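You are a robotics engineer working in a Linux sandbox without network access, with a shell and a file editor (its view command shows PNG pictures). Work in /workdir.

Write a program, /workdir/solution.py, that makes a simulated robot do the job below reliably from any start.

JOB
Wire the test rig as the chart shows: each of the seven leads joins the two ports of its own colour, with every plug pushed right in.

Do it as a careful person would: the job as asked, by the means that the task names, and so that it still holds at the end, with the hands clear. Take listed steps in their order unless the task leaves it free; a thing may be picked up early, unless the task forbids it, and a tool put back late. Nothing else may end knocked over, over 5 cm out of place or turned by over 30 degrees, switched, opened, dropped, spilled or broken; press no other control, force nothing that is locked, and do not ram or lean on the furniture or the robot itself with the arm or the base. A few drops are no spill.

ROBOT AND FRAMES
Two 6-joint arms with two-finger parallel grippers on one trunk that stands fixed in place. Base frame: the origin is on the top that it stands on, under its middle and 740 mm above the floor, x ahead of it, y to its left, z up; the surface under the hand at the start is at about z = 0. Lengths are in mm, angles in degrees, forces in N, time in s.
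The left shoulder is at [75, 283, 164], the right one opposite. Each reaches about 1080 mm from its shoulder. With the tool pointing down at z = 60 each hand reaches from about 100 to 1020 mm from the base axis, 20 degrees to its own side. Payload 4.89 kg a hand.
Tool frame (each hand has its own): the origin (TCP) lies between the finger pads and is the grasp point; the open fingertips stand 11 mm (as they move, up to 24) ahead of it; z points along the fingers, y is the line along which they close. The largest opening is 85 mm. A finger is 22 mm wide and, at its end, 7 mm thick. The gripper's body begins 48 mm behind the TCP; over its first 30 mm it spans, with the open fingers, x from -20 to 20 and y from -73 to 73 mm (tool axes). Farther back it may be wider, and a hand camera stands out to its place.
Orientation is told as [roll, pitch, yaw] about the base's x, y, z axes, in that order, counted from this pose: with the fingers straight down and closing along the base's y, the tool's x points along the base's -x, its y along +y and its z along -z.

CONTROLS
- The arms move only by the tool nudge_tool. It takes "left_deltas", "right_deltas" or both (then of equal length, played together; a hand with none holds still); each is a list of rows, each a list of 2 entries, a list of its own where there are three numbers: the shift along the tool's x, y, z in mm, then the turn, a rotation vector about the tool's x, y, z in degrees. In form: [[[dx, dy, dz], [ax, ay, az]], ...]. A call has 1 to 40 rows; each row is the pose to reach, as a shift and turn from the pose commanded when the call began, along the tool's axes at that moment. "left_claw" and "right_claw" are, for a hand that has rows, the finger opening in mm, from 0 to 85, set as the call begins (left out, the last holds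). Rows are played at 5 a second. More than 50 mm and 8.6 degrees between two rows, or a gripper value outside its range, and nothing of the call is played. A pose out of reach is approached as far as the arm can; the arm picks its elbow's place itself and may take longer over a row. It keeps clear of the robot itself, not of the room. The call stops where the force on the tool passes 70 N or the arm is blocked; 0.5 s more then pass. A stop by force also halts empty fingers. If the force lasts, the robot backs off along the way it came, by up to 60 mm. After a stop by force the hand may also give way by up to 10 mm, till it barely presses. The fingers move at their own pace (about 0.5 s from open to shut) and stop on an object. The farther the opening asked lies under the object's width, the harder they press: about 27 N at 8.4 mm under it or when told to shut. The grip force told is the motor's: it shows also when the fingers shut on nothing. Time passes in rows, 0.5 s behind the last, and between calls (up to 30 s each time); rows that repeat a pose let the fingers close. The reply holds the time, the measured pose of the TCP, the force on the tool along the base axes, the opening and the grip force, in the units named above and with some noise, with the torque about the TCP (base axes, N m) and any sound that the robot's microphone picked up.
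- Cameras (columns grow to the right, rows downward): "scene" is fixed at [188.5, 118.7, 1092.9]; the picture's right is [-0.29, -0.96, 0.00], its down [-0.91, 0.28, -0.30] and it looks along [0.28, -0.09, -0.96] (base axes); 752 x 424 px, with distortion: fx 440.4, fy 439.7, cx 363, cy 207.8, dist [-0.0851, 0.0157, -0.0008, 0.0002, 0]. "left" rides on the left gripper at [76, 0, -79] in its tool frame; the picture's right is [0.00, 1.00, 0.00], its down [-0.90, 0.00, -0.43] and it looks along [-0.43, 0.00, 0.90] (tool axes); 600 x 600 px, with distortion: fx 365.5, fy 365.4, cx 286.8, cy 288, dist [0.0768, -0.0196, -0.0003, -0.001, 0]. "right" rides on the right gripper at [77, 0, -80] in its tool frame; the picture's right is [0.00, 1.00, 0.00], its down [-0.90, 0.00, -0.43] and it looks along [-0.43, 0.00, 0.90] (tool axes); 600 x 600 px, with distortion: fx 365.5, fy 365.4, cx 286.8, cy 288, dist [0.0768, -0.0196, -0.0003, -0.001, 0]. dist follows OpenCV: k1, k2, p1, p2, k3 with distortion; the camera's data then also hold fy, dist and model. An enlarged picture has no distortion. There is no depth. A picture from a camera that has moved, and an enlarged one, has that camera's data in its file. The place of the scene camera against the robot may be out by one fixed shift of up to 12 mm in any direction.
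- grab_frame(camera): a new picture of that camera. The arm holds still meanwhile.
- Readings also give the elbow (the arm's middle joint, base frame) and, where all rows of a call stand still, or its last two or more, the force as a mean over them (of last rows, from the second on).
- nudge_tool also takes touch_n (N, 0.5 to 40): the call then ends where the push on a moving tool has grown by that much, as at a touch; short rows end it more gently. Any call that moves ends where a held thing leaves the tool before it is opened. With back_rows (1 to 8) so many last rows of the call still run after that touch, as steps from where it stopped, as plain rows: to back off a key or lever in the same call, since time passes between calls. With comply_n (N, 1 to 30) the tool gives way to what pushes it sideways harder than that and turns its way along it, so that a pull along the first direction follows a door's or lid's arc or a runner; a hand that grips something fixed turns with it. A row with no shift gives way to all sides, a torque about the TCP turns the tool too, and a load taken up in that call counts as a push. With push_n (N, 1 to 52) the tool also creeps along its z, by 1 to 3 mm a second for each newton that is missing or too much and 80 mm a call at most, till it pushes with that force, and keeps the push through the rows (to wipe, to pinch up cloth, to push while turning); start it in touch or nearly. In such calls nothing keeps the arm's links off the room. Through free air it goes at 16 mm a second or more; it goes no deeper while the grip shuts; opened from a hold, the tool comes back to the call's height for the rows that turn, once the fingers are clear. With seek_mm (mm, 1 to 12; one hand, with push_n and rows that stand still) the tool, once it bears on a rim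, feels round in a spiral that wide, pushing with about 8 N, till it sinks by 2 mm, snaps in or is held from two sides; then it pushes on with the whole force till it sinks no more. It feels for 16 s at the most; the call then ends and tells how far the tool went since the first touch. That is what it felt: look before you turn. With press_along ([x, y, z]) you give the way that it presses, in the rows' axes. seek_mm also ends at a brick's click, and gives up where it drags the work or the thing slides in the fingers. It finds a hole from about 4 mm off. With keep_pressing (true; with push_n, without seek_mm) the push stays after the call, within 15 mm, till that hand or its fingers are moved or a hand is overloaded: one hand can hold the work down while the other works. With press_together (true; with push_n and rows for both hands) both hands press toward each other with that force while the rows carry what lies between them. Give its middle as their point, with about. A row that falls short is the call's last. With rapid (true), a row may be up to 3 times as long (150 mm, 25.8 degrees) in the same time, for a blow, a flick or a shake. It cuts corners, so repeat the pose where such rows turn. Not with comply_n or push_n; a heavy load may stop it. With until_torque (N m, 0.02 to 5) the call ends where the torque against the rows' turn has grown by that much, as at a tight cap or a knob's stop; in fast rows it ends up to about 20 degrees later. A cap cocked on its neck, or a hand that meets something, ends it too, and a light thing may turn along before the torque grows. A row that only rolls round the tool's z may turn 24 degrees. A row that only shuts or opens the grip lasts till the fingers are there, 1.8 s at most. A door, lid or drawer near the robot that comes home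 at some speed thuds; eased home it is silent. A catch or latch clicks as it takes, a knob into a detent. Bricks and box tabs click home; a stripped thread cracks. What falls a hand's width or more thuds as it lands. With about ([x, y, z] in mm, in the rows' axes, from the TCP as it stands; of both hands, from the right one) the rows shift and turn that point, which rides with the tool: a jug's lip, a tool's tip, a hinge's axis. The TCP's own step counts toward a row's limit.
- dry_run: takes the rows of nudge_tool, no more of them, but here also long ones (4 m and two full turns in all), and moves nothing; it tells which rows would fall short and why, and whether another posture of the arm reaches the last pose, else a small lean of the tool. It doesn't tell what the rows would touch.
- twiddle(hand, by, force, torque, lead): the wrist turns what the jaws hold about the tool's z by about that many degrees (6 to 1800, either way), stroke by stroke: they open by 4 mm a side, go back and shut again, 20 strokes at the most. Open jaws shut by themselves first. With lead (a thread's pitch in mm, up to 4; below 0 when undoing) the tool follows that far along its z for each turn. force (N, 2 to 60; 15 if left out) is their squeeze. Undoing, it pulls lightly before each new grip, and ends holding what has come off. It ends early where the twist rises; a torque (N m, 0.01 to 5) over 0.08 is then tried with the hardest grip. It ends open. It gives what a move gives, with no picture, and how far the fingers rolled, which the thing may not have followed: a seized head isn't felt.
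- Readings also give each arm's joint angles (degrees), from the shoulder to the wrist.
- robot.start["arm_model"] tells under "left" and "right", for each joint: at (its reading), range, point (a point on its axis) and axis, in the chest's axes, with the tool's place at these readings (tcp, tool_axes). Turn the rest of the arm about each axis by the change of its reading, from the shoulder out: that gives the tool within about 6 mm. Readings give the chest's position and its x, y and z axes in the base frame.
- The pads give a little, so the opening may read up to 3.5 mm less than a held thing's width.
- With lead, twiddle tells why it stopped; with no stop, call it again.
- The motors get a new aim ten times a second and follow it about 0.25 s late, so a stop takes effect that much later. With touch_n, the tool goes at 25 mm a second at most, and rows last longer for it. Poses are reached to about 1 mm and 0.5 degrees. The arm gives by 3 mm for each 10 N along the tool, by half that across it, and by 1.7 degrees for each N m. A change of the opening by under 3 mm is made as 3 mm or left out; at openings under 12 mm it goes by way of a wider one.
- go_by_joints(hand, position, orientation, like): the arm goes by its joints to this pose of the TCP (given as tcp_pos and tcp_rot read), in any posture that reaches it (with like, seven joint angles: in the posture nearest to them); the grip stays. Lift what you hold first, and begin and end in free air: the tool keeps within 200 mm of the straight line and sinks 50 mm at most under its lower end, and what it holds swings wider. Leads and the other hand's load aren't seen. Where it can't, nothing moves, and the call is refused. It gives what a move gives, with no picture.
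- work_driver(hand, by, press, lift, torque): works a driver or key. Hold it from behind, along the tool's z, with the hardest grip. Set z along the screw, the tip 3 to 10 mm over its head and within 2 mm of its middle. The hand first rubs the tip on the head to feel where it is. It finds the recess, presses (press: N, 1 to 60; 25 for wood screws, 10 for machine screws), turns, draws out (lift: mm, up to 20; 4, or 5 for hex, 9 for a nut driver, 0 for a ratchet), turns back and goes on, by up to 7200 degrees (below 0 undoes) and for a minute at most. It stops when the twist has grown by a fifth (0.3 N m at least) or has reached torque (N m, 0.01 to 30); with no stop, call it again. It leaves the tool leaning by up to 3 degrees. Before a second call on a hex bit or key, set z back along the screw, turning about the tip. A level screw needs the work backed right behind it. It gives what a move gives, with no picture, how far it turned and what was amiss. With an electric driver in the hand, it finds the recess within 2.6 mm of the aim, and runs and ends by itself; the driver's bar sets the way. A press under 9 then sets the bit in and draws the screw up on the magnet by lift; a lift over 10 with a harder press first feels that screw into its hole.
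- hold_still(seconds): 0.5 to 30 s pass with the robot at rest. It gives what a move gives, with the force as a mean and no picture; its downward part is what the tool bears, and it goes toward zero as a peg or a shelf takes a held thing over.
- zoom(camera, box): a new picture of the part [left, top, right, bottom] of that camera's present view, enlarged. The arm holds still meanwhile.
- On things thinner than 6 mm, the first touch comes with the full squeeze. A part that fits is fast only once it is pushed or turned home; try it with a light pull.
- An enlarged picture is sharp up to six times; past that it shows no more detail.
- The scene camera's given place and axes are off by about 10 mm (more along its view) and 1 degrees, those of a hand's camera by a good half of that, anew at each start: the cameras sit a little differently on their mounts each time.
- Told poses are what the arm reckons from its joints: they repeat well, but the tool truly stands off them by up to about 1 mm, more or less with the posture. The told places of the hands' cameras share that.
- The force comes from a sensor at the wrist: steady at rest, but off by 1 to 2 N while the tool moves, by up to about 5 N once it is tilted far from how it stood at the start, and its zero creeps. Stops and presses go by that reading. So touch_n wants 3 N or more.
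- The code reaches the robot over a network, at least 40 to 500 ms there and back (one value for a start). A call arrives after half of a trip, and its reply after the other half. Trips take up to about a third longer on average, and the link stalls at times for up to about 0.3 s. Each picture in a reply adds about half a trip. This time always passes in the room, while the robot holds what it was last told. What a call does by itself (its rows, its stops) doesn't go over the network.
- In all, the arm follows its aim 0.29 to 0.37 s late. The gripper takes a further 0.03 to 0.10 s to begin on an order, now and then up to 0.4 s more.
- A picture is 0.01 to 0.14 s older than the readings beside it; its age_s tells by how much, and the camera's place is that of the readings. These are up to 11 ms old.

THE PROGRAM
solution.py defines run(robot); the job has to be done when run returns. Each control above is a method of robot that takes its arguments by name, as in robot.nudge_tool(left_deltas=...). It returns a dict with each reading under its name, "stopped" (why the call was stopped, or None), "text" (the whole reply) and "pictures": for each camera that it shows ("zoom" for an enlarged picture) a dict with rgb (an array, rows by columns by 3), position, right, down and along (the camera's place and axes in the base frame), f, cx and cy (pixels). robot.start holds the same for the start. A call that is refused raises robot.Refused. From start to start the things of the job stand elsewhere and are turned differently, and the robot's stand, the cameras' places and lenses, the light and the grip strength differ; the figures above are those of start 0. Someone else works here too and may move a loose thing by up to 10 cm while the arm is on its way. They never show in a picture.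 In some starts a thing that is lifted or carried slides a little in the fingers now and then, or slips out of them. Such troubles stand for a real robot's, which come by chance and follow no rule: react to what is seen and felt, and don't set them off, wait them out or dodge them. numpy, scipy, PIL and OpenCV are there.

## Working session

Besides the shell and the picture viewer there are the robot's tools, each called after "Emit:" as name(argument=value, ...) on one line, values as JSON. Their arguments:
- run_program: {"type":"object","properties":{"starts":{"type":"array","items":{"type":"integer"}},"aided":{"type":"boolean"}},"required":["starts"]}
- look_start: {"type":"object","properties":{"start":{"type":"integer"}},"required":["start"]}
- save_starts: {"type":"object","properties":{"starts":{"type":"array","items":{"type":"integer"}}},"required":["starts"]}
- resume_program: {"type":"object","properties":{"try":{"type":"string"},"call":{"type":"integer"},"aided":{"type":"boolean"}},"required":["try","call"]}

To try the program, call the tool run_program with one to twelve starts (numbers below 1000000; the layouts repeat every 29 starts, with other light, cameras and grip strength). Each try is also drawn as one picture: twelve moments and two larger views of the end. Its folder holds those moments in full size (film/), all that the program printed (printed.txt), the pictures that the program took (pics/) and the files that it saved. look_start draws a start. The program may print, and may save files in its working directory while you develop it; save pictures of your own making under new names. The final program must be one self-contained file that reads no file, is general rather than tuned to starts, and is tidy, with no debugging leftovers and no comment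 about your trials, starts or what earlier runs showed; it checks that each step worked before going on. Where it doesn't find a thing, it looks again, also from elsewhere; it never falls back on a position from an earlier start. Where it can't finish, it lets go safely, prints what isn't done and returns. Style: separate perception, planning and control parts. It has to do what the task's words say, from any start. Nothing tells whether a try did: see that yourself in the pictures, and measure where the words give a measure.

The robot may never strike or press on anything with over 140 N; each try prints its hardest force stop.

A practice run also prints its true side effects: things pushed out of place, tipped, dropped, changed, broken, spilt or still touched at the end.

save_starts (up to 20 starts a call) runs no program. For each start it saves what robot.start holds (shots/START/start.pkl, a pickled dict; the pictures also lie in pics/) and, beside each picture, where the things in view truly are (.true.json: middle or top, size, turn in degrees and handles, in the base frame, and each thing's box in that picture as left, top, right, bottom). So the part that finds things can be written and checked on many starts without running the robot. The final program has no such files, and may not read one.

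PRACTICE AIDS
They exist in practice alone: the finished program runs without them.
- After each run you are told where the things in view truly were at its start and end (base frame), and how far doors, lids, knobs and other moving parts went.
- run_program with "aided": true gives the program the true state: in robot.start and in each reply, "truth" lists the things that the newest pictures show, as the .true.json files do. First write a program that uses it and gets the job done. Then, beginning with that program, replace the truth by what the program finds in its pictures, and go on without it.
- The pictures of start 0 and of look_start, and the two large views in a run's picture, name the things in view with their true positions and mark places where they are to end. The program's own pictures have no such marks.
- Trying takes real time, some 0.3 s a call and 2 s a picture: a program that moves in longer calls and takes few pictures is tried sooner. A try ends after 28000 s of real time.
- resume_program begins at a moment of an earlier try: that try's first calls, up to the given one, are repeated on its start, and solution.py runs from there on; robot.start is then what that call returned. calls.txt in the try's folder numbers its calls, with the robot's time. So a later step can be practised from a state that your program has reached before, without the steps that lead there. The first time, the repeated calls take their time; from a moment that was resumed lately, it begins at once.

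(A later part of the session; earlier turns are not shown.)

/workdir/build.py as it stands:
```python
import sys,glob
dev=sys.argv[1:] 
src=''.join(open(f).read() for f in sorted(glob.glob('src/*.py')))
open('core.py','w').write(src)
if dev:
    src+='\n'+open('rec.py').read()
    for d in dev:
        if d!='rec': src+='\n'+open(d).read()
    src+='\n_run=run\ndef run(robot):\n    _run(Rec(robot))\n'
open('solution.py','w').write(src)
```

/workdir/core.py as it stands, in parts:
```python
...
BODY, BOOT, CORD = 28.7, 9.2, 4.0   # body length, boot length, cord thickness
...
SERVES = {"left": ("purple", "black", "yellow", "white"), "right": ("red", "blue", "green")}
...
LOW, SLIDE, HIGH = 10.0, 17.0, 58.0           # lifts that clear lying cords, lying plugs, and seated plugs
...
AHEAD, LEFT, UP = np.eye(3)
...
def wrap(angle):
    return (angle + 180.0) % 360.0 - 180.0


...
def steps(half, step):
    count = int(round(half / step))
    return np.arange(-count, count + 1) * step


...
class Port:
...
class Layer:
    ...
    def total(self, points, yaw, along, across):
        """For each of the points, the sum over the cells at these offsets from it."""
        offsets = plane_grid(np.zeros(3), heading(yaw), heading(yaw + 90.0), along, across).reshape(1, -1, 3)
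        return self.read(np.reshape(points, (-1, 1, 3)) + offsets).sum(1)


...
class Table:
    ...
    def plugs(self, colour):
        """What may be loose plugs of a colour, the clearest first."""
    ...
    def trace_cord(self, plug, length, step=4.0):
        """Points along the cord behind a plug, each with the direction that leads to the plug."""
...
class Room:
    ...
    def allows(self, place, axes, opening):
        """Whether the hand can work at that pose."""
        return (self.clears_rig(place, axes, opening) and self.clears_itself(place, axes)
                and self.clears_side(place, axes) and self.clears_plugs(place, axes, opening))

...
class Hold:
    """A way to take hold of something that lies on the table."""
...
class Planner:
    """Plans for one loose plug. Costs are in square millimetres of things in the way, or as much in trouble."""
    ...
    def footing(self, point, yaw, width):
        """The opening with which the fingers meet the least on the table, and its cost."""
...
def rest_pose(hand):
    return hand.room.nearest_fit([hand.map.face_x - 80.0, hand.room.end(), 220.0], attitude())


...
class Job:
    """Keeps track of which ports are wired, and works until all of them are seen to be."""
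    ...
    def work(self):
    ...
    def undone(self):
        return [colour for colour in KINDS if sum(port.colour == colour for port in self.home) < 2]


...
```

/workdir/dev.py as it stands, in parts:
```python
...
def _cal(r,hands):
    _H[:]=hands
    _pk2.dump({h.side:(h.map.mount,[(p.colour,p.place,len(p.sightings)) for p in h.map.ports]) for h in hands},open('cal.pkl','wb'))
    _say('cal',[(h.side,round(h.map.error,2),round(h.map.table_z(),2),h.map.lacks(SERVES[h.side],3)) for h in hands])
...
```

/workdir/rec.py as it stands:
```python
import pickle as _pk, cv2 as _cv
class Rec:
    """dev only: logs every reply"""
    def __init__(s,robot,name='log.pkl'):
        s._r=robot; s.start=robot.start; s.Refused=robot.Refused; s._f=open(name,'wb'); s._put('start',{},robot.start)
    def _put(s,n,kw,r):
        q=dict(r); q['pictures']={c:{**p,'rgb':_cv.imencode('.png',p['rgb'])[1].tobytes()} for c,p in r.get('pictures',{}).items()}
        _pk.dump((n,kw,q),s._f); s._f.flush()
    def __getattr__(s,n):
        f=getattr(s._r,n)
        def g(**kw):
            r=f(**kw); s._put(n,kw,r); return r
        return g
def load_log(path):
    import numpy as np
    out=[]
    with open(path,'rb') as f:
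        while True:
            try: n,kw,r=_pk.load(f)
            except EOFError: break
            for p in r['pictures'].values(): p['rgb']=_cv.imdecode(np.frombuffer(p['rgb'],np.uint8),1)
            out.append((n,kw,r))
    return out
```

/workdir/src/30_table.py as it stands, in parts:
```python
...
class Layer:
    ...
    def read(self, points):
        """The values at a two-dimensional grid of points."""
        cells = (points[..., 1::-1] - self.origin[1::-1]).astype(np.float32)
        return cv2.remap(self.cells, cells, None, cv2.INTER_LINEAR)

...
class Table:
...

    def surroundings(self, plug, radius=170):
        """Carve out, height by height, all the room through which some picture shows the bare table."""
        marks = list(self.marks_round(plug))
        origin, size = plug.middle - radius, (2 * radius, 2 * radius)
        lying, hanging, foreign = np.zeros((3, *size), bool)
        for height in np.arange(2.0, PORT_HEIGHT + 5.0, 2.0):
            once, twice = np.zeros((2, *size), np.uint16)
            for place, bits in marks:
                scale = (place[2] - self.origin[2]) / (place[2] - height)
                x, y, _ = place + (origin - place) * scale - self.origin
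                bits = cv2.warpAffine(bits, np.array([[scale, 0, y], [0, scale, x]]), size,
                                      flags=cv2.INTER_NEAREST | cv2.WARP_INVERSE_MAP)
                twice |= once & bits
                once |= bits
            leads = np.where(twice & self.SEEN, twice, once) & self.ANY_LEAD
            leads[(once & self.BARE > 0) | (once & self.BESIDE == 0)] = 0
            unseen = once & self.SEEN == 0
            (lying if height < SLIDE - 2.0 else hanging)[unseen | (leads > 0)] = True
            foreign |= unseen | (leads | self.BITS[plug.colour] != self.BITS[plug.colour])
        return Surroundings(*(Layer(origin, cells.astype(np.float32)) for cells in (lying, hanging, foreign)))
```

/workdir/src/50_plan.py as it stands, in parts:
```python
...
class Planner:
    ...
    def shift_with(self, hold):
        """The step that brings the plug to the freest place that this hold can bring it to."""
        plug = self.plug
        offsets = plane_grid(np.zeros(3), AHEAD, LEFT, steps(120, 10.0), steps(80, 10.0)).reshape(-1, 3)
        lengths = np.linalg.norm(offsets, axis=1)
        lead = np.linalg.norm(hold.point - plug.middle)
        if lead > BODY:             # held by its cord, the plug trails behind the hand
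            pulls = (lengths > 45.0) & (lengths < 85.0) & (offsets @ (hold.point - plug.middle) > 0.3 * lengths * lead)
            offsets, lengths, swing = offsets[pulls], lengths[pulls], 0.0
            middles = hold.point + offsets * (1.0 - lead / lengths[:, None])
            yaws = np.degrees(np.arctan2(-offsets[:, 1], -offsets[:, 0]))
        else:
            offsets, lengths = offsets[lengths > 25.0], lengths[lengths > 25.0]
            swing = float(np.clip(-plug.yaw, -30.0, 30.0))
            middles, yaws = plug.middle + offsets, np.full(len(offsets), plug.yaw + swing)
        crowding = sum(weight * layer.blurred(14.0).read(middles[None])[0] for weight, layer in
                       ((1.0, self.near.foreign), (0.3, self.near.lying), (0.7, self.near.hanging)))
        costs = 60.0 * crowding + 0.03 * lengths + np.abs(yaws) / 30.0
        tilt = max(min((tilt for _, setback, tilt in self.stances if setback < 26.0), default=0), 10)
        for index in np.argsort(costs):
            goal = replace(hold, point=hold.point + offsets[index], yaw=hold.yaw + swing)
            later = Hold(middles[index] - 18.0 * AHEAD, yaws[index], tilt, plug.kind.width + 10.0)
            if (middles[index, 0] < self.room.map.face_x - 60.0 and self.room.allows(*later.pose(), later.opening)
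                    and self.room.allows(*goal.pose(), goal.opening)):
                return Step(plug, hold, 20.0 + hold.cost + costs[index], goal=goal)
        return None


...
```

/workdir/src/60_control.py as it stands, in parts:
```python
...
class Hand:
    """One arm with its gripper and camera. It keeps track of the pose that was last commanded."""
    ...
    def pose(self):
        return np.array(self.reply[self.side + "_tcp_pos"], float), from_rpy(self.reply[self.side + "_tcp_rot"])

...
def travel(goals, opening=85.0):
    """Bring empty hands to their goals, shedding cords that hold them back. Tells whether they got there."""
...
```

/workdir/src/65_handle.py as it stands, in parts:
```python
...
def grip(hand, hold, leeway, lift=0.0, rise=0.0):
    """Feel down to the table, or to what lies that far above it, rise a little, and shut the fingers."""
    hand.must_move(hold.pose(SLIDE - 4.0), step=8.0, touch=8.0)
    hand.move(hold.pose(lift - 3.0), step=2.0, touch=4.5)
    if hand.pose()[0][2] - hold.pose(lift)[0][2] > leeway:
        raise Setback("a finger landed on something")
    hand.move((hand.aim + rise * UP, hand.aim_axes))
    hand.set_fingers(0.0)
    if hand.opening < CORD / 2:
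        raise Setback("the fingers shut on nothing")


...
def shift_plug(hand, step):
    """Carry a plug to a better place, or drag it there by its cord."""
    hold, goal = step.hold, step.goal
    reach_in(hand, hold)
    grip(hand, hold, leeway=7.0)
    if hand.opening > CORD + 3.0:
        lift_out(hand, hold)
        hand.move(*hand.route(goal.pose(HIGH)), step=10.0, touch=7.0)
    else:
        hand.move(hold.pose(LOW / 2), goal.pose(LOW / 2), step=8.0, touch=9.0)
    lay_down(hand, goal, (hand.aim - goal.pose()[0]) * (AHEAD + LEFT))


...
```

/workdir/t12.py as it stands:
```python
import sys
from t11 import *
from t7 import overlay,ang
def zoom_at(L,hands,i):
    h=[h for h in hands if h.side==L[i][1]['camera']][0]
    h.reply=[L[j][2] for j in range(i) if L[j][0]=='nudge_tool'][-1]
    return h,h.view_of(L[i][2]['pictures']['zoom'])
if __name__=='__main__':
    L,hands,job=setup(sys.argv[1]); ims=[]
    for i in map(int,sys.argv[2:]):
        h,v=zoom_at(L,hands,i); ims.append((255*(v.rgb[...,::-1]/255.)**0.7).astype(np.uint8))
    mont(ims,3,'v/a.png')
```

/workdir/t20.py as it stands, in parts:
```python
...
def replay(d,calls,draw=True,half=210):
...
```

View /workdir/v/a.png

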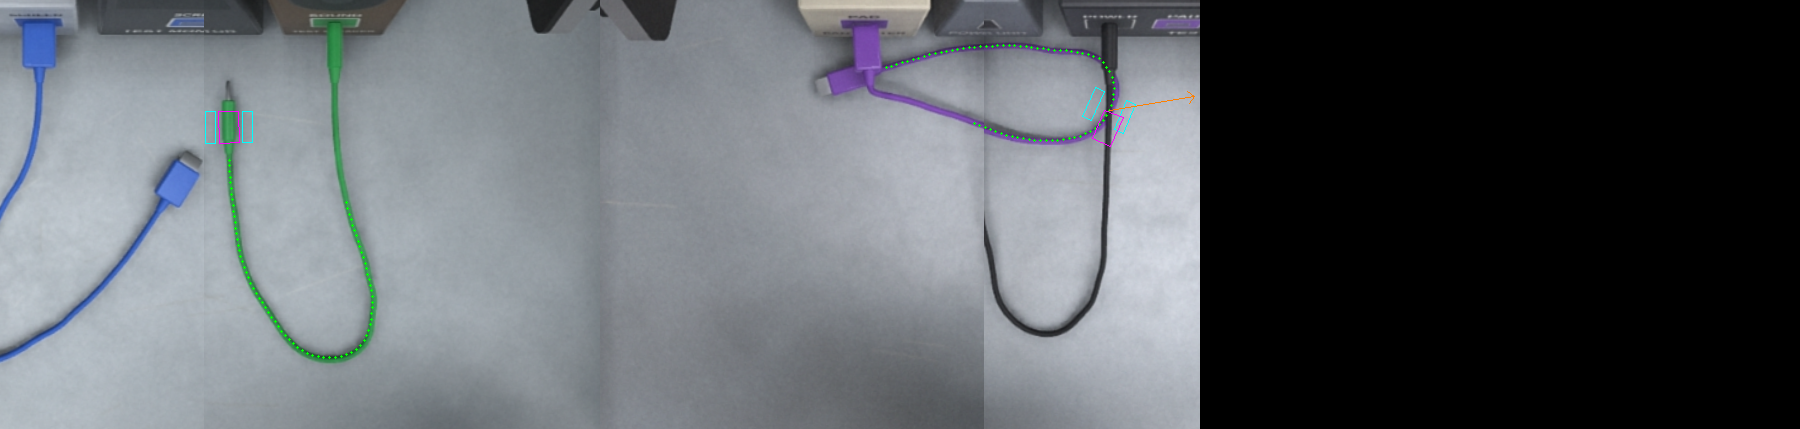

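```bash
cd /workdir && cat t22.py && python3 t22.py 2>&1 | cut -c1-170 | tail -70
```

```text
import glob,re,pickle
from t20 import *
from multiprocessing import Pool
def one(d):
    N=open(d+'/notes.txt').read().splitlines(); out=[]; L=None; S=states(d); calls=sorted(S)
    for k,l in enumerate(N):
        if 'SHIFT' not in l or ' grip z' not in N[k+1]: continue
        if L is None: L,hands,job=setup(d)
        i=int(l[:4]); m=re.search(r'STEP t\d+ (\w+) \[(.*?)\] yaw (-?\d+) sc (\S+).*array\(\[(.*?)\]\).*sb (\d+)',l)
        c=m[1]; p=np.array(list(map(float,m[2].split()))); off=np.array(list(map(float,m[5].split(','))))[:2]
        if float(m[4])<0.6: continue
        j=[x for x in calls if x>i][0]
        job.filled.clear(); job.filled.update(job.ports[q] for q in S[j]); twin=any(q.colour==c for q in job.filled)
        T,views=table_at(L,hands,j); pl=[q for q in T.plugs(c)[:1 if twin else 2]]
        g=int(N[k+1][:4]); s='left' if 'left_deltas' in L[g][1] else 'right'
        w=L[g][2][s+'_gripper_width']; p0=np.array(L[g][2][s+'_tcp_pos'][:2])
        e=[x for x in range(g+1,j) if L[x][1].get(s+'_claw')][0]; moved=np.array(L[e-1][2][s+'_tcp_pos'][:2])-p0
        if not pl: out.append((d,i,c,twin,int(m[6]),w,p,int(m[3]),off,moved,None,None)); continue
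        q=min(pl,key=lambda q:np.linalg.norm(q.front[:2]-p-moved*0.6))
        out.append((d,i,c,twin,int(m[6]),w,p,int(m[3]),off,moved,q.front[:2]-p,round(q.yaw)))
    return out
if __name__=='__main__':
    np.set_printoptions(precision=0)
    R=sum(Pool(6).map(one,sorted(glob.glob('runs/02[678]*')+glob.glob('runs/03[03]*'))),[]); pickle.dump(R,open('shifts.pkl','wb'))
    B=[r for r in R if r[5]>7 and r[10] is not None]
    for tw in (False,True):
        e=np.array([np.linalg.norm(r[10]-r[8]) for r in B if r[3]==tw]); print('body twin',tw,len(e),np.percentile(e,[25,50,75,90]))
    for r in sorted([r for r in R if r[5]<7],key=lambda r:(r[3],r[4])): print(r[0][5:].replace('start',''),r[1],r[2][:3],'T' if r[3] else '-','sb',r[4],r[6],r[7],'plan',r[8],'hand',r[9],'plug',r[10],r[11])
body twin True 35 [ 5.  8. 14. 31.]
033_130 830 bla - sb 12 [280. 319.] 95 plan [40.  0.] hand [16.  0.] plug [-21. -12.] 91
033_130 769 bla - sb 66 [377. 146.] -61 plan [-80. -10.] hand [-80. -11.] plug [-97. -16.] -70
033_133 652 blu - sb 74 [ 265. -200.] -43 plan [-50.   0.] hand [-50.  -0.] plug [-45.   7.] -33
026_46 630 blu - sb 82 [ 265. -202.] -44 plan [-50.   0.] hand [-51.   0.] plug [-44.  10.] -33
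030_63 583 blu - sb 82 [ 358. -264.] -1 plan [-40.  70.] hand [-41.  70.] plug [-40.  62.] -5
030_75 602 blu - sb 82 [ 267. -199.] -40 plan [-50.   0.] hand [-50.  -0.] plug [-45.   7.] -31
033_130 529 bla - sb 89 [424. 195.] -9 plan [-40. -30.] hand [-12. -10.] plug [ -4. -18.] -24
030_63 561 blu - sb 95 [ 404. -223.] 17 plan [-30. -40.] hand [-29. -40.] plug [-32. -31.] 24
030_43 519 bla - sb 105 [432. 205.] 20 plan [-30.  40.] hand [-29.  40.] plug [-28. -26.] -8
027_14 524 bla - sb 113 [446. 174.] -11 plan [-40. -30.] hand [-10. -10.] plug [-11. -11.] -21
033_130 725 bla - sb 165 [418. 130.] -43 plan [10. 50.] hand [10. 50.] plug [-41.   9.] -60
033_130 746 bla - sb 170 [377. 139.] -60 plan [-50.   0.] hand [-22.  -1.] plug [-0.  7.] -61
033_130 851 bla - sb 192 [272. 130.] -89 plan [-20.  50.] hand [-9. 22.] plug [-3. 20.] -101
026_46 305 yel T sb 32 [389. 181.] -7 plan [-30. -30.] hand [-30. -30.] plug [-26. -23.] -4
027_8 348 gre T sb 32 [ 491. -431.] -38 plan [-30. -20.] hand [-31. -24.] plug [-34. -22.] -50
027_9 173 yel T sb 32 [427. 222.] 27 plan [-20. -30.] hand [-21. -26.] plug [-14. -12.] 64
028_21 332 yel T sb 32 [464. 220.] 48 plan [-30.   0.] hand [-32.   4.] plug [-26.  15.] 68
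028_36 211 gre T sb 32 [ 479. -304.] -46 plan [-30. -10.] hand [-33. -14.] plug [-33. -10.] -54
028_52 236 bla T sb 32 [476. 173.] -31 plan [-20.  50.] hand [-21.  46.] plug [29. 86.] -9
030_32 497 blu T sb 32 [ 474. -112.] 34 plan [-20. -60.] hand [-20. -58.] plug [ 12. -82.] -10
030_82 118 gre T sb 32 [ 483. -388.] -44 plan [-30. -10.] hand [-31. -14.] plug [-12.  11.] -3
033_125 174 yel T sb 32 [428. 218.] 27 plan [-20. -30.] hand [-22. -27.] plug [-16.  -3.] 67
030_35 686 pur T sb 50 [445. 337.] 36 plan [-50. -10.] hand [-50. -11.] plug [-45. -12.] 35
030_38 473 yel T sb 50 [438. 180.] 18 plan [-70.  30.] hand [-70.  30.] plug [ -8. -39.] -8
033_118 334 pur T sb 50 [433. 448.] 13 plan [-50.  60.] hand [-50.  60.] plug [-6. 48.] 21
033_133 503 pur T sb 50 [400. 328.] 22 plan [-10. -80.] hand [ -9. -80.] plug [ -3. -79.] 2
033_139 440 bla T sb 50 [492. 170.] -21 plan [-70. -20.] hand [-69. -20.] plug [-39. 107.] 43
027_14 610 bla T sb 58 [440. 164.] -34 plan [-80. -20.] hand [-80. -19.] plug [-103.  -51.] -80
027_6 456 gre T sb 58 [ 444. -325.] -16 plan [-40. -60.] hand [-40. -60.] plug [-29. -50.] -12
028_53 417 gre T sb 58 [ 496. -382.] -12 plan [-60. -60.] hand [-61. -59.] plug [-30. -36.] -3
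028_53 498 whi T sb 58 [411.  29.] 27 plan [-80.  20.] hand [-8.  3.] plug [-7.  5.] 29
030_35 344 gre T sb 58 [ 445. -325.] -14 plan [-40. -60.] hand [-40. -60.] plug [-29. -52.] -13
030_43 622 bla T sb 58 [448. 262.] 13 plan [-60.  60.] hand [-60.  59.] plug [-50.  74.] 27
030_75 457 whi T sb 58 [402.  41.] 20 plan [-60.  60.] hand [-60.  59.] plug [-50.  75.] 46
030_75 548 pur T sb 58 [366. 342.] 44 plan [-30. -40.] hand [-30. -40.] plug [-28. -43.] 41
030_75 699 blu T sb 58 [ 282. -237.] -34 plan [-20.  80.] hand [-19.  80.] plug [ 10. 119.] 12
033_122 378 gre T sb 58 [ 445. -325.] -14 plan [-40. -60.] hand [-40. -59.] plug [-29. -52.] -14
033_133 524 red T sb 58 [396. -51.] -20 plan [-20.  80.] hand [-20.  80.] plug [-13. 103.] 10
033_136 482 blu T sb 58 [ 499. -155.] -15 plan [-40. -60.] hand [-40. -59.] plug [ -8. -58.] -19
033_143 726 red T sb 58 [ 322. -292.] -82 plan [-70.  30.] hand [-69.  30.] plug [-67.  32.] -82
026_3 517 blu T sb 66 [ 501. -128.] -5 plan [-40. -70.] hand [-40. -71.] plug [-36. -75.] -20
026_46 488 whi T sb 66 [400.  51.] 28 plan [-60.  60.] hand [-60.  60.] plug [-67.  74.] 56
026_46 560 pur T sb 66 [377. 388.] 49 plan [-20. -50.] hand [-20. -50.] plug [-17. -54.] 42
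027_6 545 pur T sb 66 [449. 332.] 34 plan [-60.  40.] hand [-60.  39.] plug [-35.  23.] 38
027_9 480 yel T sb 66 [413. 210.] 64 plan [-80.  10.] hand [-79.  10.] plug [-49.  15.] 80
028_52 434 bla T sb 66 [500. 259.] 14 plan [-50.   0.] hand [-51.  -1.] plug [-49.   6.] 17
030_63 512 bla T sb 66 [450.  61.] -22 plan [-60. -60.] hand [-60. -59.] plug [-72. -78.] -53
030_75 527 pur T sb 66 [383. 395.] 49 plan [-20. -50.] hand [-20. -49.] plug [-17. -53.] 44
033_133 409 pur T sb 66 [376. 440.] 55 plan [-10. -80.] hand [-10. -80.] plug [  2. -80.] 38
026_46 539 pur T sb 74 [377. 448.] 51 plan [  0. -60.] hand [  0. -59.] plug [  0. -60.] 49
027_56 727 red T sb 74 [ 327. -286.] -82 plan [-80.  20.] hand [-80.  20.] plug [-71.  27.] -85
030_29 536 pur T sb 74 [493. 360.] -46 plan [-80. -20.] hand [-80. -20.] plug [-75. -22.] -53
030_75 506 pur T sb 74 [380. 448.] 52 plan [  0. -50.] hand [  0. -50.] plug [  3. -53.] 49
033_122 595 pur T sb 74 [449. 332.] 32 plan [-60.  50.] hand [-60.  49.] plug [-64.  58.] 54
027_9 559 blu T sb 82 [296.  29.] 75 plan [-80. -20.] hand [-80. -19.] plug [-85. -38.] 90
030_38 452 yel T sb 82 [432. 210.] 33 plan [-50.   0.] hand [-50.  -0.] plug [  7. -30.] 18
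033_133 430 pur T sb 82 [378. 359.] 38 plan [  0. -50.] hand [ -0. -50.] plug [  1. -48.] 19
033_125 517 yel T sb 90 [447. 170.] 49 plan [-80.   0.] hand [-80.  -0.] plug [-17. -63.] -7
033_125 496 yel T sb 98 [412. 214.] 67 plan [ 10. -50.] hand [ 10. -49.] plug [ 36. -45.] 49
033_133 575 pur T sb 98 [397. 249.] 2 plan [-20. -50.] hand [ -4. -13.] plug [-25.  44.] 39
030_38 575 blu T sb 106 [345.  24.] 60 plan [ 40. -50.] hand [ 40. -50.] plug [ 11. -37.] 58
027_56 565 blu T sb 108 [ 379. -171.] -14 plan [-40.  30.] hand [-41.  30.] plug [28. -2.] -18
030_35 665 pur T sb 121 [449. 335.] 34 plan [-30. -40.] hand [-4. -6.] plug [-4.  2.] 36
030_85 499 blu T sb 123 [ 401. -229.] -50 plan [-30.  40.] hand [-29.  40.] plug [ 1. 42.] -23
030_35 644 pur T sb 129 [450. 336.] 37 plan [-30. -40.] hand [-4. -6.] plug [-0. -1.] 34
033_121 631 bla T sb 129 [453.  38.] -20 plan [-60. -60.] hand [-60. -60.] plug [-99. -28.] -44
030_35 623 pur T sb 144 [456. 340.] 34 plan [-30. -40.] hand [ -7. -10.] plug [-6. -4.] 37
027_56 501 red T sb 154 [ 432. -220.] -27 plan [-50.   0.] hand [-50.  -0.] plug [-52.  69.] 16
033_143 492 red T sb 154 [ 431. -220.] -26 plan [-50.   0.] hand [-50.  -1.] plug [-53.  71.] 17
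```

```bash
cd /workdir && diff -r old4 src; python3 - <<'EOF'
def sub(path, old, new):
    s=open(path).read(); assert s.count(old)==1,(path,old,s.count(old)); open(path,'w').write(s.replace(old,new))
sub('src/50_plan.py','''        lead = np.linalg.norm(hold.point - plug.middle)
        if lead > BODY:             # held by its cord, the plug trails behind the hand
            pulls = (lengths > 45.0) & (lengths < 85.0) & (offsets @ (hold.point - plug.middle) > 0.3 * lengths * lead)
            offsets, lengths, swing = offsets[pulls], lengths[pulls], 0.0
            middles = hold.point + offsets * (1.0 - lead / lengths[:, None])
            yaws = np.degrees(np.arctan2(-offsets[:, 1], -offsets[:, 0]))
        else:
            offsets, lengths = offsets[lengths > 25.0], lengths[lengths > 25.0]
            swing = float(np.clip(-plug.yaw, -30.0, 30.0))
            middles, yaws = plug.middle + offsets, np.full(len(offsets), plug.yaw + swing)
''','''        lead = hold.point - plug.middle
        useful, swing = lengths > 25.0, float(np.clip(-plug.yaw, -30.0, 30.0))
        if np.linalg.norm(lead) > BODY:             # a cord can only pull
            useful = (lengths > 45.0) & (lengths < 85.0) & (offsets @ lead > 0.3 * lengths * np.linalg.norm(lead))
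            swing = 0.0
        offsets, lengths, middles = offsets[useful], lengths[useful], plug.middle + offsets[useful]
''')
sub('src/50_plan.py','costs = 60.0 * crowding + 0.03 * lengths + np.abs(yaws) / 30.0','costs = 60.0 * crowding + 0.03 * lengths + abs(plug.yaw + swing) / 30.0')
sub('src/50_plan.py','18.0 * AHEAD, yaws[index], tilt','18.0 * AHEAD, plug.yaw + swing, tilt')
sub('src/30_table.py','radius=170','radius=250')
sub('src/65_handle.py','step=8.0, touch=9.0)','step=8.0, touch=8.0)')
EOF
python3 build.py rec dev.py; python3 t20.py 033_start118 334 578 587
```

```text
diff -r old4/50_plan.py src/50_plan.py
94,95c94,96
<         spots += [(point, yaw, CORD + 3.0, 12.0 + index)
<                   for index, (point, yaw) in enumerate(self.table.trace_cord(plug, 160.0)[2::2])]
---
>         for index, (point, yaw) in enumerate(self.table.trace_cord(plug, 320.0)[2::2]):
>             covered = self.near.hanging.total(point, yaw, steps(FINGER_HALF, 1.0), steps(7, 1.0))[0]
>             spots.append((point, yaw, CORD + 3.0, 12.0 + index + min(0.3 * covered, 18.0)))
119,120c120,121
<         crowding = (self.near.foreign.blurred(14.0).read(middles[None])[0]
<                     + 0.3 * self.near.lying.blurred(14.0).read(middles[None])[0])
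---
>         crowding = sum(weight * layer.blurred(14.0).read(middles[None])[0] for weight, layer in
>                        ((1.0, self.near.foreign), (0.3, self.near.lying), (0.7, self.near.hanging)))
diff -r old4/60_control.py src/60_control.py
87c87
<         if pull > 3.0:
---
>         if pull > 4.0:
diff -r old4/65_handle.py src/65_handle.py
125c125
<     for attempt in range(2):
---
>     def advance():
127,131c127,132
<         if grasp.depth(hand, port) > 2.8:
<             return
<         if attempt == 0:
<             hand.seek(force=10.0, width=4.0)
<     raise Setback("the pin doesn't find the hole")
---
>         return grasp.depth(hand, port)
> 
>     if advance() < 2.8:
>         hand.seek(force=10.0, width=4.0)
>         if advance() < 1.5:
>             raise Setback("the pin doesn't find the hole")
198c199
<         hand.move(hold.pose(LOW / 2), goal.pose(LOW / 2), step=8.0, touch=6.0)
---
>         hand.move(hold.pose(LOW / 2), goal.pose(LOW / 2), step=8.0, touch=9.0)
334 {'purple': [(array([433., 448.]), 13, 0.95)], 'white': [(array([308., 162.]), -12, 0.79), (array([291., 199.]), -21, 0.73)], 'red': [(array([300.,  39.]), 0, 0.88), (array([301., -27.]), -3, 0.82)], 'blue': [(array([ 369., -186.]), -32, 0.92), (array([301., -28.]), -15, 0.35)], 'green': [(array([ 414., -215.]), 1, 0.9), (array([ 235., -309.]), -90, 0.35)]}
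   -> ('green', 'port', array([ 395.2, -215.6,    4.5]), 1, 12, np.float64(0.5)) 2.9s
578 {'purple': [(array([425., 512.]), 106, 0.69)]}
   -> ('purple', array([-50., -10.,   0.]), array([407.1, 315.4,   2. ]), -23, 10, np.float64(84.0)) 0.7s
587 {'purple': [(array([425., 512.]), 108, 0.65)]}
   -> ('purple', array([-50., -20.,   0.]), array([394.2, 325.8,   2. ]), -51, 10, np.float64(94.0)) 0.9s
```

```bash
cd /workdir && cat > t23.py <<'EOF'
from t20 import *
L,hands,job,T=replay('runs/'+sys.argv[1],[int(sys.argv[2])])
c=sys.argv[3]; plug=T.plugs(c)[0]; port=[p for p in job.ports if p.colour==c and p not in job.filled][0]
room=job.hand_for[c].room; P=Planner(room,T,plug,port,[])
print('face',room.map.face_x)
for index,(point,yaw) in enumerate(T.trace_cord(plug,320.0)[2::2]):
    op,cost=P.footing(point,yaw,7.0)
    cov=P.near.hanging.total(point,yaw,steps(11,1.0),steps(7,1.0))[0]
    ok=[(round(wrap(yaw+h)),t) for h in (0,180) if abs(wrap(yaw+h))<110 for t in (20,10,0,-10,-20,-30) if all(room.allows(*Hold(point,wrap(yaw+h),t,op).pose(l),op) for l in (0,SLIDE))]
    print(index,point[:2].round(),round(yaw),'foot %.0f cov %.0f'%(cost,cov),len(ok))
EOF
python3 t23.py 033_start118 578 purple
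```

```text
578 {'purple': [(array([425., 512.]), 106, 0.69)]}
   -> ('purple', array([-50., -10.,   0.]), array([407.1, 315.4,   2. ]), -23, 10, np.float64(84.0)) 0.9s
face 459.4049076990345
0 [439. 464.] 109 foot 117 cov 256 0
1 [442. 456.] 106 foot 52 cov 216 0
2 [444. 449.] 106 foot 18 cov 218 0
3 [446. 441.] 106 foot 49 cov 261 0
4 [448. 433.] 103 foot 90 cov 296 0
5 [449. 425.] 100 foot 129 cov 325 0
6 [450. 417.] 97 foot 157 cov 320 0
7 [451. 409.] 97 foot 174 cov 328 0
8 [452. 401.] 94 foot 184 cov 328 0
9 [452. 393.] 94 foot 187 cov 345 0
10 [453. 385.] 91 foot 187 cov 345 0
11 [452. 377.] 88 foot 187 cov 345 0
12 [451. 370.] 82 foot 171 cov 344 0
13 [450. 362.] 82 foot 149 cov 324 0
14 [449. 354.] 85 foot 128 cov 303 0
15 [449. 346.] 88 foot 121 cov 291 0
16 [448. 338.] 82 foot 98 cov 279 0
17 [446. 330.] 76 foot 109 cov 271 0
18 [443. 322.] 67 foot 134 cov 289 0
19 [437. 317.] 40 foot 94 cov 280 0
20 [430. 313.] 25 foot 15 cov 207 0
21 [423. 312.] 4 foot 0 cov 145 0
22 [415. 313.] -8 foot 1 cov 120 0
23 [407. 315.] -23 foot 0 cov 123 1
24 [400. 319.] -35 foot 0 cov 110 1
25 [395. 325.] -50 foot 0 cov 71 2
26 [391. 332.] -62 foot 0 cov 40 1
27 [388. 340.] -74 foot 0 cov 81 0
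28 [386. 347.] -80 foot 0 cov 123 0
29 [386. 355.] -86 foot 0 cov 151 0
30 [386. 363.] -92 foot 0 cov 152 0
31 [387. 371.] -95 foot 0 cov 141 0
32 [388. 379.] -101 foot 0 cov 131 1
33 [390. 387.] -104 foot 0 cov 141 1
34 [392. 395.] -110 foot 0 cov 180 0
35 [395. 402.] -113 foot 0 cov 184 0
36 [398. 410.] -110 foot 0 cov 167 0
37 [401. 417.] -110 foot 0 cov 140 0
38 [404. 425.] -110 foot 0 cov 140 0
```

```bash
cd /workdir && cat > exp10.py <<'EOF'
def run(robot):
    d='/workdir/runs/033_start118/'
    n,kw,first=_pk.load(open(d+'log.pkl','rb'))
    for p in first['pictures'].values(): p['rgb']=_cv.imdecode(np.frombuffer(p['rgb'],np.uint8),1)
    filled=set()
    hands=[Hand(robot,side,filled) for side in SERVES]
    robot.start=first
    cal=_pk.load(open(d+'cal.pkl','rb'))
    for h in hands:
        h.map.mount=cal[h.side][0]; h.map.ports=[Port(c,p,[0]*k) for c,p,k in cal[h.side][1]]
        h.map.face_x=float(np.median([p.place[0] for p in h.map.ports])); h.map.error=0
    _cal(True,hands)
    job=Job(hands,filled)
    f=open(d+'state.pkl','rb'); S={}
    while True:
        try: k,fl=_pk.load(f); S[k]=fl
        except EOFError: break
    filled.update(job.ports[k] for k in S[578]); job.home.update(filled)
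    job.work()
    travel({hand: rest_pose(hand) for hand in hands})
    print(job.undone())
EOF
python3 build.py rec dev.py exp10.py; sed -n 565,580p runs/033_start118/calls.txt | cut -c1-150
```

```text
565 1363.8 s nudge_tool
566 1365.4 s nudge_tool
567 1366.6 s nudge_tool
568 1367.8 s nudge_tool
569 1370.6 s nudge_tool
570 1389.8 s nudge_tool
571 1390.0 s grab_frame
572 1390.3 s grab_frame
573 1397.8 s nudge_tool
574 1397.9 s grab_frame
575 1398.2 s grab_frame
576 1405.7 s nudge_tool
577 1405.9 s grab_frame
578 1406.2 s grab_frame
579 1424.2 s nudge_tool
580 1424.4 s grab_frame
```

Emit:
resume_program(try="033_start118", call=569)

```text
start 118: the program ran to its end; ended at 2283 s after 289 calls; force stops 0; side effects: none; picture: runs/035_start118/film.png
truly, at the start (base frame, mm): purple rig lead middle [299.0, 477.0, 2.0]; purple rig plug middle [416.0, 508.0, 5.0], turned -91.0 degrees; purple rig plug middle [415.0, 442.0, 5.0], turned -91.0 degrees; black rig lead middle [277.0, 291.0, 3.0]; black rig plug middle [394.0, 323.0, 5.0], turned -90.0 degrees; black rig plug middle [394.0, 257.0, 5.0], turned -96.0 degrees; yellow rig lead middle [260.0, 131.0, 3.0]; yellow rig plug middle [378.0, 161.0, 6.0], turned -92.0 degrees; yellow rig plug middle [376.0, 95.0, 6.0], turned -92.0 degrees; white rig lead middle [167.0, 212.0, 3.0]; white rig plug middle [279.0, 203.0, 6.0], turned -109.0 degrees; white rig plug middle [280.0, 155.0, 6.0], turned -114.0 degrees; red rig lead middle [171.0, 6.0, 3.0]; red rig plug middle [287.0, 39.0, 6.0], turned -89.0 degrees; red rig plug middle [289.0, -26.0, 6.0], turned -94.0 degrees; blue rig lead middle [249.0, -82.0, 3.0]
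truly, at the end (base frame, mm): purple rig lead middle [426.0, 384.0, 11.0]; purple rig plug middle [444.0, 486.0, 43.0], turned -92.0 degrees; purple rig plug middle [399.0, 475.0, 5.0], turned 16.0 degrees; black rig lead middle [334.0, 342.0, 21.0]; black rig plug middle [446.0, 398.0, 42.0], turned -90.0 degrees; black rig plug middle [446.0, 314.0, 42.0], turned -90.0 degrees; yellow rig lead middle [335.0, 152.0, 20.0]; yellow rig plug middle [446.0, 230.0, 42.0], turned -90.0 degrees; yellow rig plug middle [446.0, 78.0, 42.0], turned -90.0 degrees; white rig lead middle [334.0, 116.0, 24.0]; white rig plug middle [446.0, 190.0, 42.0], turned -90.0 degrees; white rig plug middle [446.0, 38.0, 42.0], turned -90.0 degrees; red rig lead middle [335.0, 72.0, 22.0]; red rig plug middle [446.0, 150.0, 42.0], turned -90.0 degrees; red rig plug middle [446.0, -2.0, 42.0], turned -90.0 degrees; blue rig lead middle [332.0, -129.0, 21.0]
setback: a finger landed on something
['purple']
```

```bash
cd /workdir && cut -c1-200 runs/035_start118/notes.txt
```

```text
   0 cal [('left', 0, 0.25, []), ('right', 0, 1.03, [])]
   9 STEP t1406 purple [425.5 511.7] yaw 105 sc 0.72 ('SHIFT', array([-50., -10.,   0.])) tilt 10 open 17 cost 84.1 sb 197 entry [ 1.5 20.8]
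  17   grip z 0.9 w 2.9 tilt 10 33.0
  30 STEP t1459 purple [430.3 526.5] yaw 81 sc 0.78 ('SHIFT', array([-50., -10.,   0.])) tilt 0 open 17 cost 59.9 sb 212 entry [0. 0.]
  38   grip z 0.4 w 3.1 tilt 0 33.0
  51 STEP t1512 purple [437.8 518.3] yaw 72 sc 0.71 ('SHIFT', array([-50., -10.,   0.])) tilt 10 open 17 cost 52.3 sb 153 entry [-3.5  2. ]
  59   grip z 0.5 w 2.9 tilt 10 33.1
  72 STEP t1567 purple [447.4 515.9] yaw 55 sc 0.69 ('SHIFT', array([-40., -30.,   0.])) tilt 0 open 17 cost 63.0 sb 170 entry [-6.4 -3.3]
  80   grip z 0.4 w 3.1 tilt 0 32.6
  93 STEP t1622 purple [422.2 500.4] yaw 69 sc 0.85 ('SHIFT', array([-50.,   0.,   0.])) tilt 0 open 17 cost 50.8 sb 146 entry [-7.1  3.6]
 101   grip z 0.5 w 3.1 tilt 0 33.0
 114 STEP t1676 purple [425.7 503.8] yaw 52 sc 0.85 ('SHIFT', array([-20., -60.,   0.])) tilt 0 open 17 cost 64.5 sb 195 entry [0. 0.]
 122   grip z 0.3 w 3.6 tilt 0 32.8
 135 STEP t1729 purple [422.3 494. ] yaw 59 sc 0.84 ('SHIFT', array([-40., -30.,   0.])) tilt 0 open 17 cost 54.9 sb 146 entry [-7.2  3.4]
 143   grip z 0.5 w 3.1 tilt 0 32.8
 156 STEP t1784 purple [405.  483.1] yaw 58 sc 0.92 -> 274 tilt 18 open 26 cost 2.7 sb 19 entry [-3.4  2.1]
 161   find [0.2 5.6 0.3] [-1.7 27.9] q0.43
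 163  ! grip a finger landed on something
 163  ! plug_in a finger landed on something
 174 no step
 183 no step
 185   port purple 274 EMPTY q0.25
 194 no step
 203 no step
 212 no step
 221 no step
 223   port purple 274 EMPTY q0.26
 232 no step
 241 no step
 250 no step
 259 no step
 261   port purple 274 EMPTY q0.25
 270 no step
 279 no step
 288 no step
```

View /workdir/runs/035_start118/film.png

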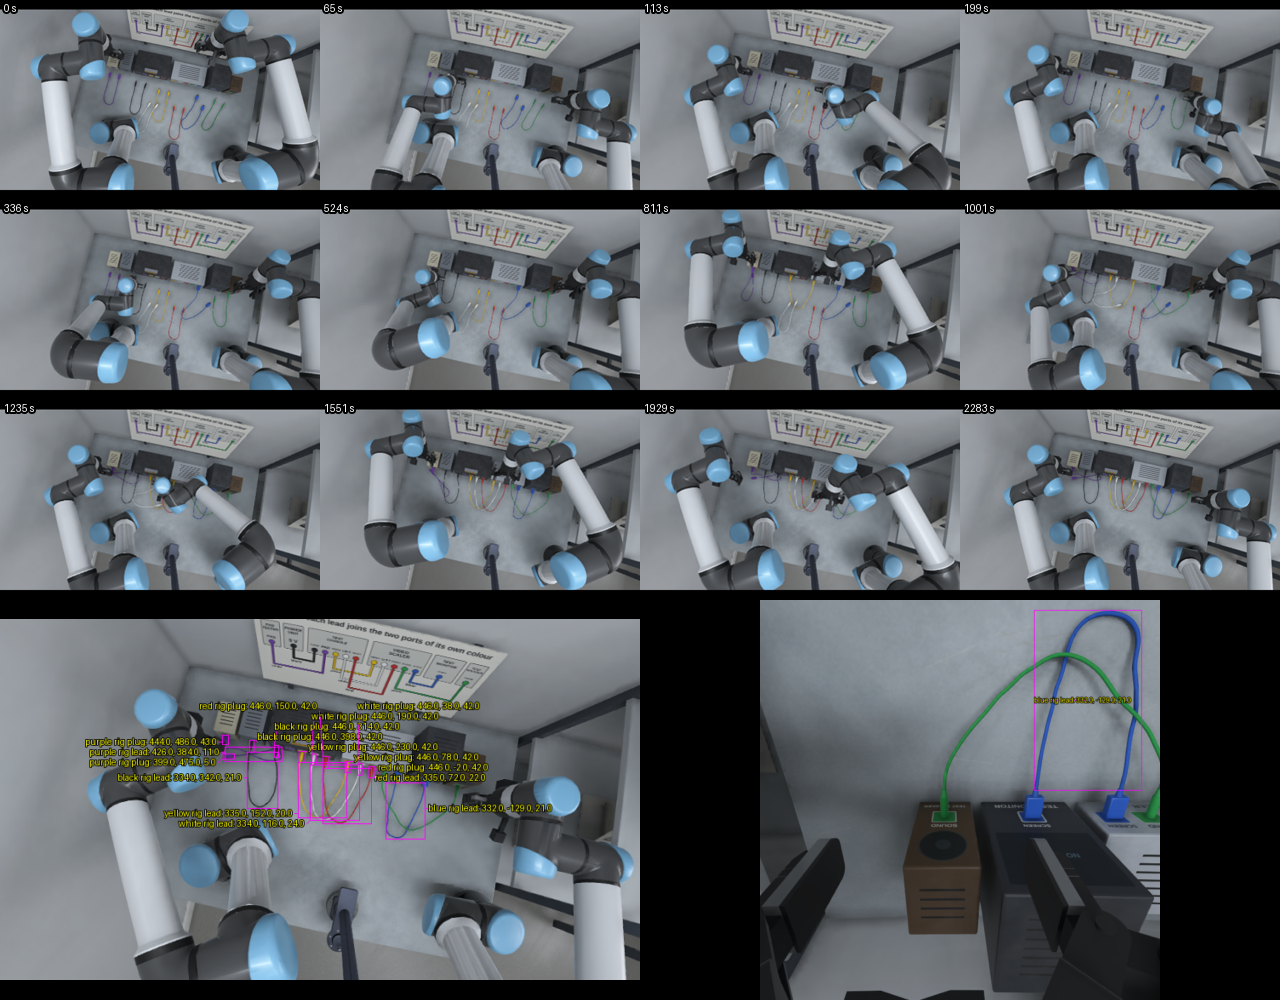

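```bash
cd /workdir && python3 build.py rec dev.py && python3 t20.py 035_start118 30 93 156 174 2>&1 | tail -12
```

```text
30 {'purple': [(array([430., 527.]), 81, 0.78)]}
   -> ('purple', array([-50., -10.,   0.]), array([391., 318.,   2.]), -6, 0, np.float64(59.9)) 1.6s
93 {'purple': [(array([422., 500.]), 69, 0.85)]}
   -> ('purple', array([-50.,   0.,   0.]), array([367.1, 365.4,   2. ]), 63, 0, np.float64(50.8)) 1.6s
156 {'purple': [(array([405., 483.]), 58, 0.92), (array([376., 422.]), 28, 0.35)]}
   -> ('purple', 'port', array([395. , 466.9,   4.5]), 58, 18, np.float64(2.7)) 1.2s
174 {'purple': [(array([395., 491.]), 105, 0.92), (array([421., 388.]), -97, 0.4), (array([418., 489.]), 103, 0.35)]}
   -> None 1.0s
```

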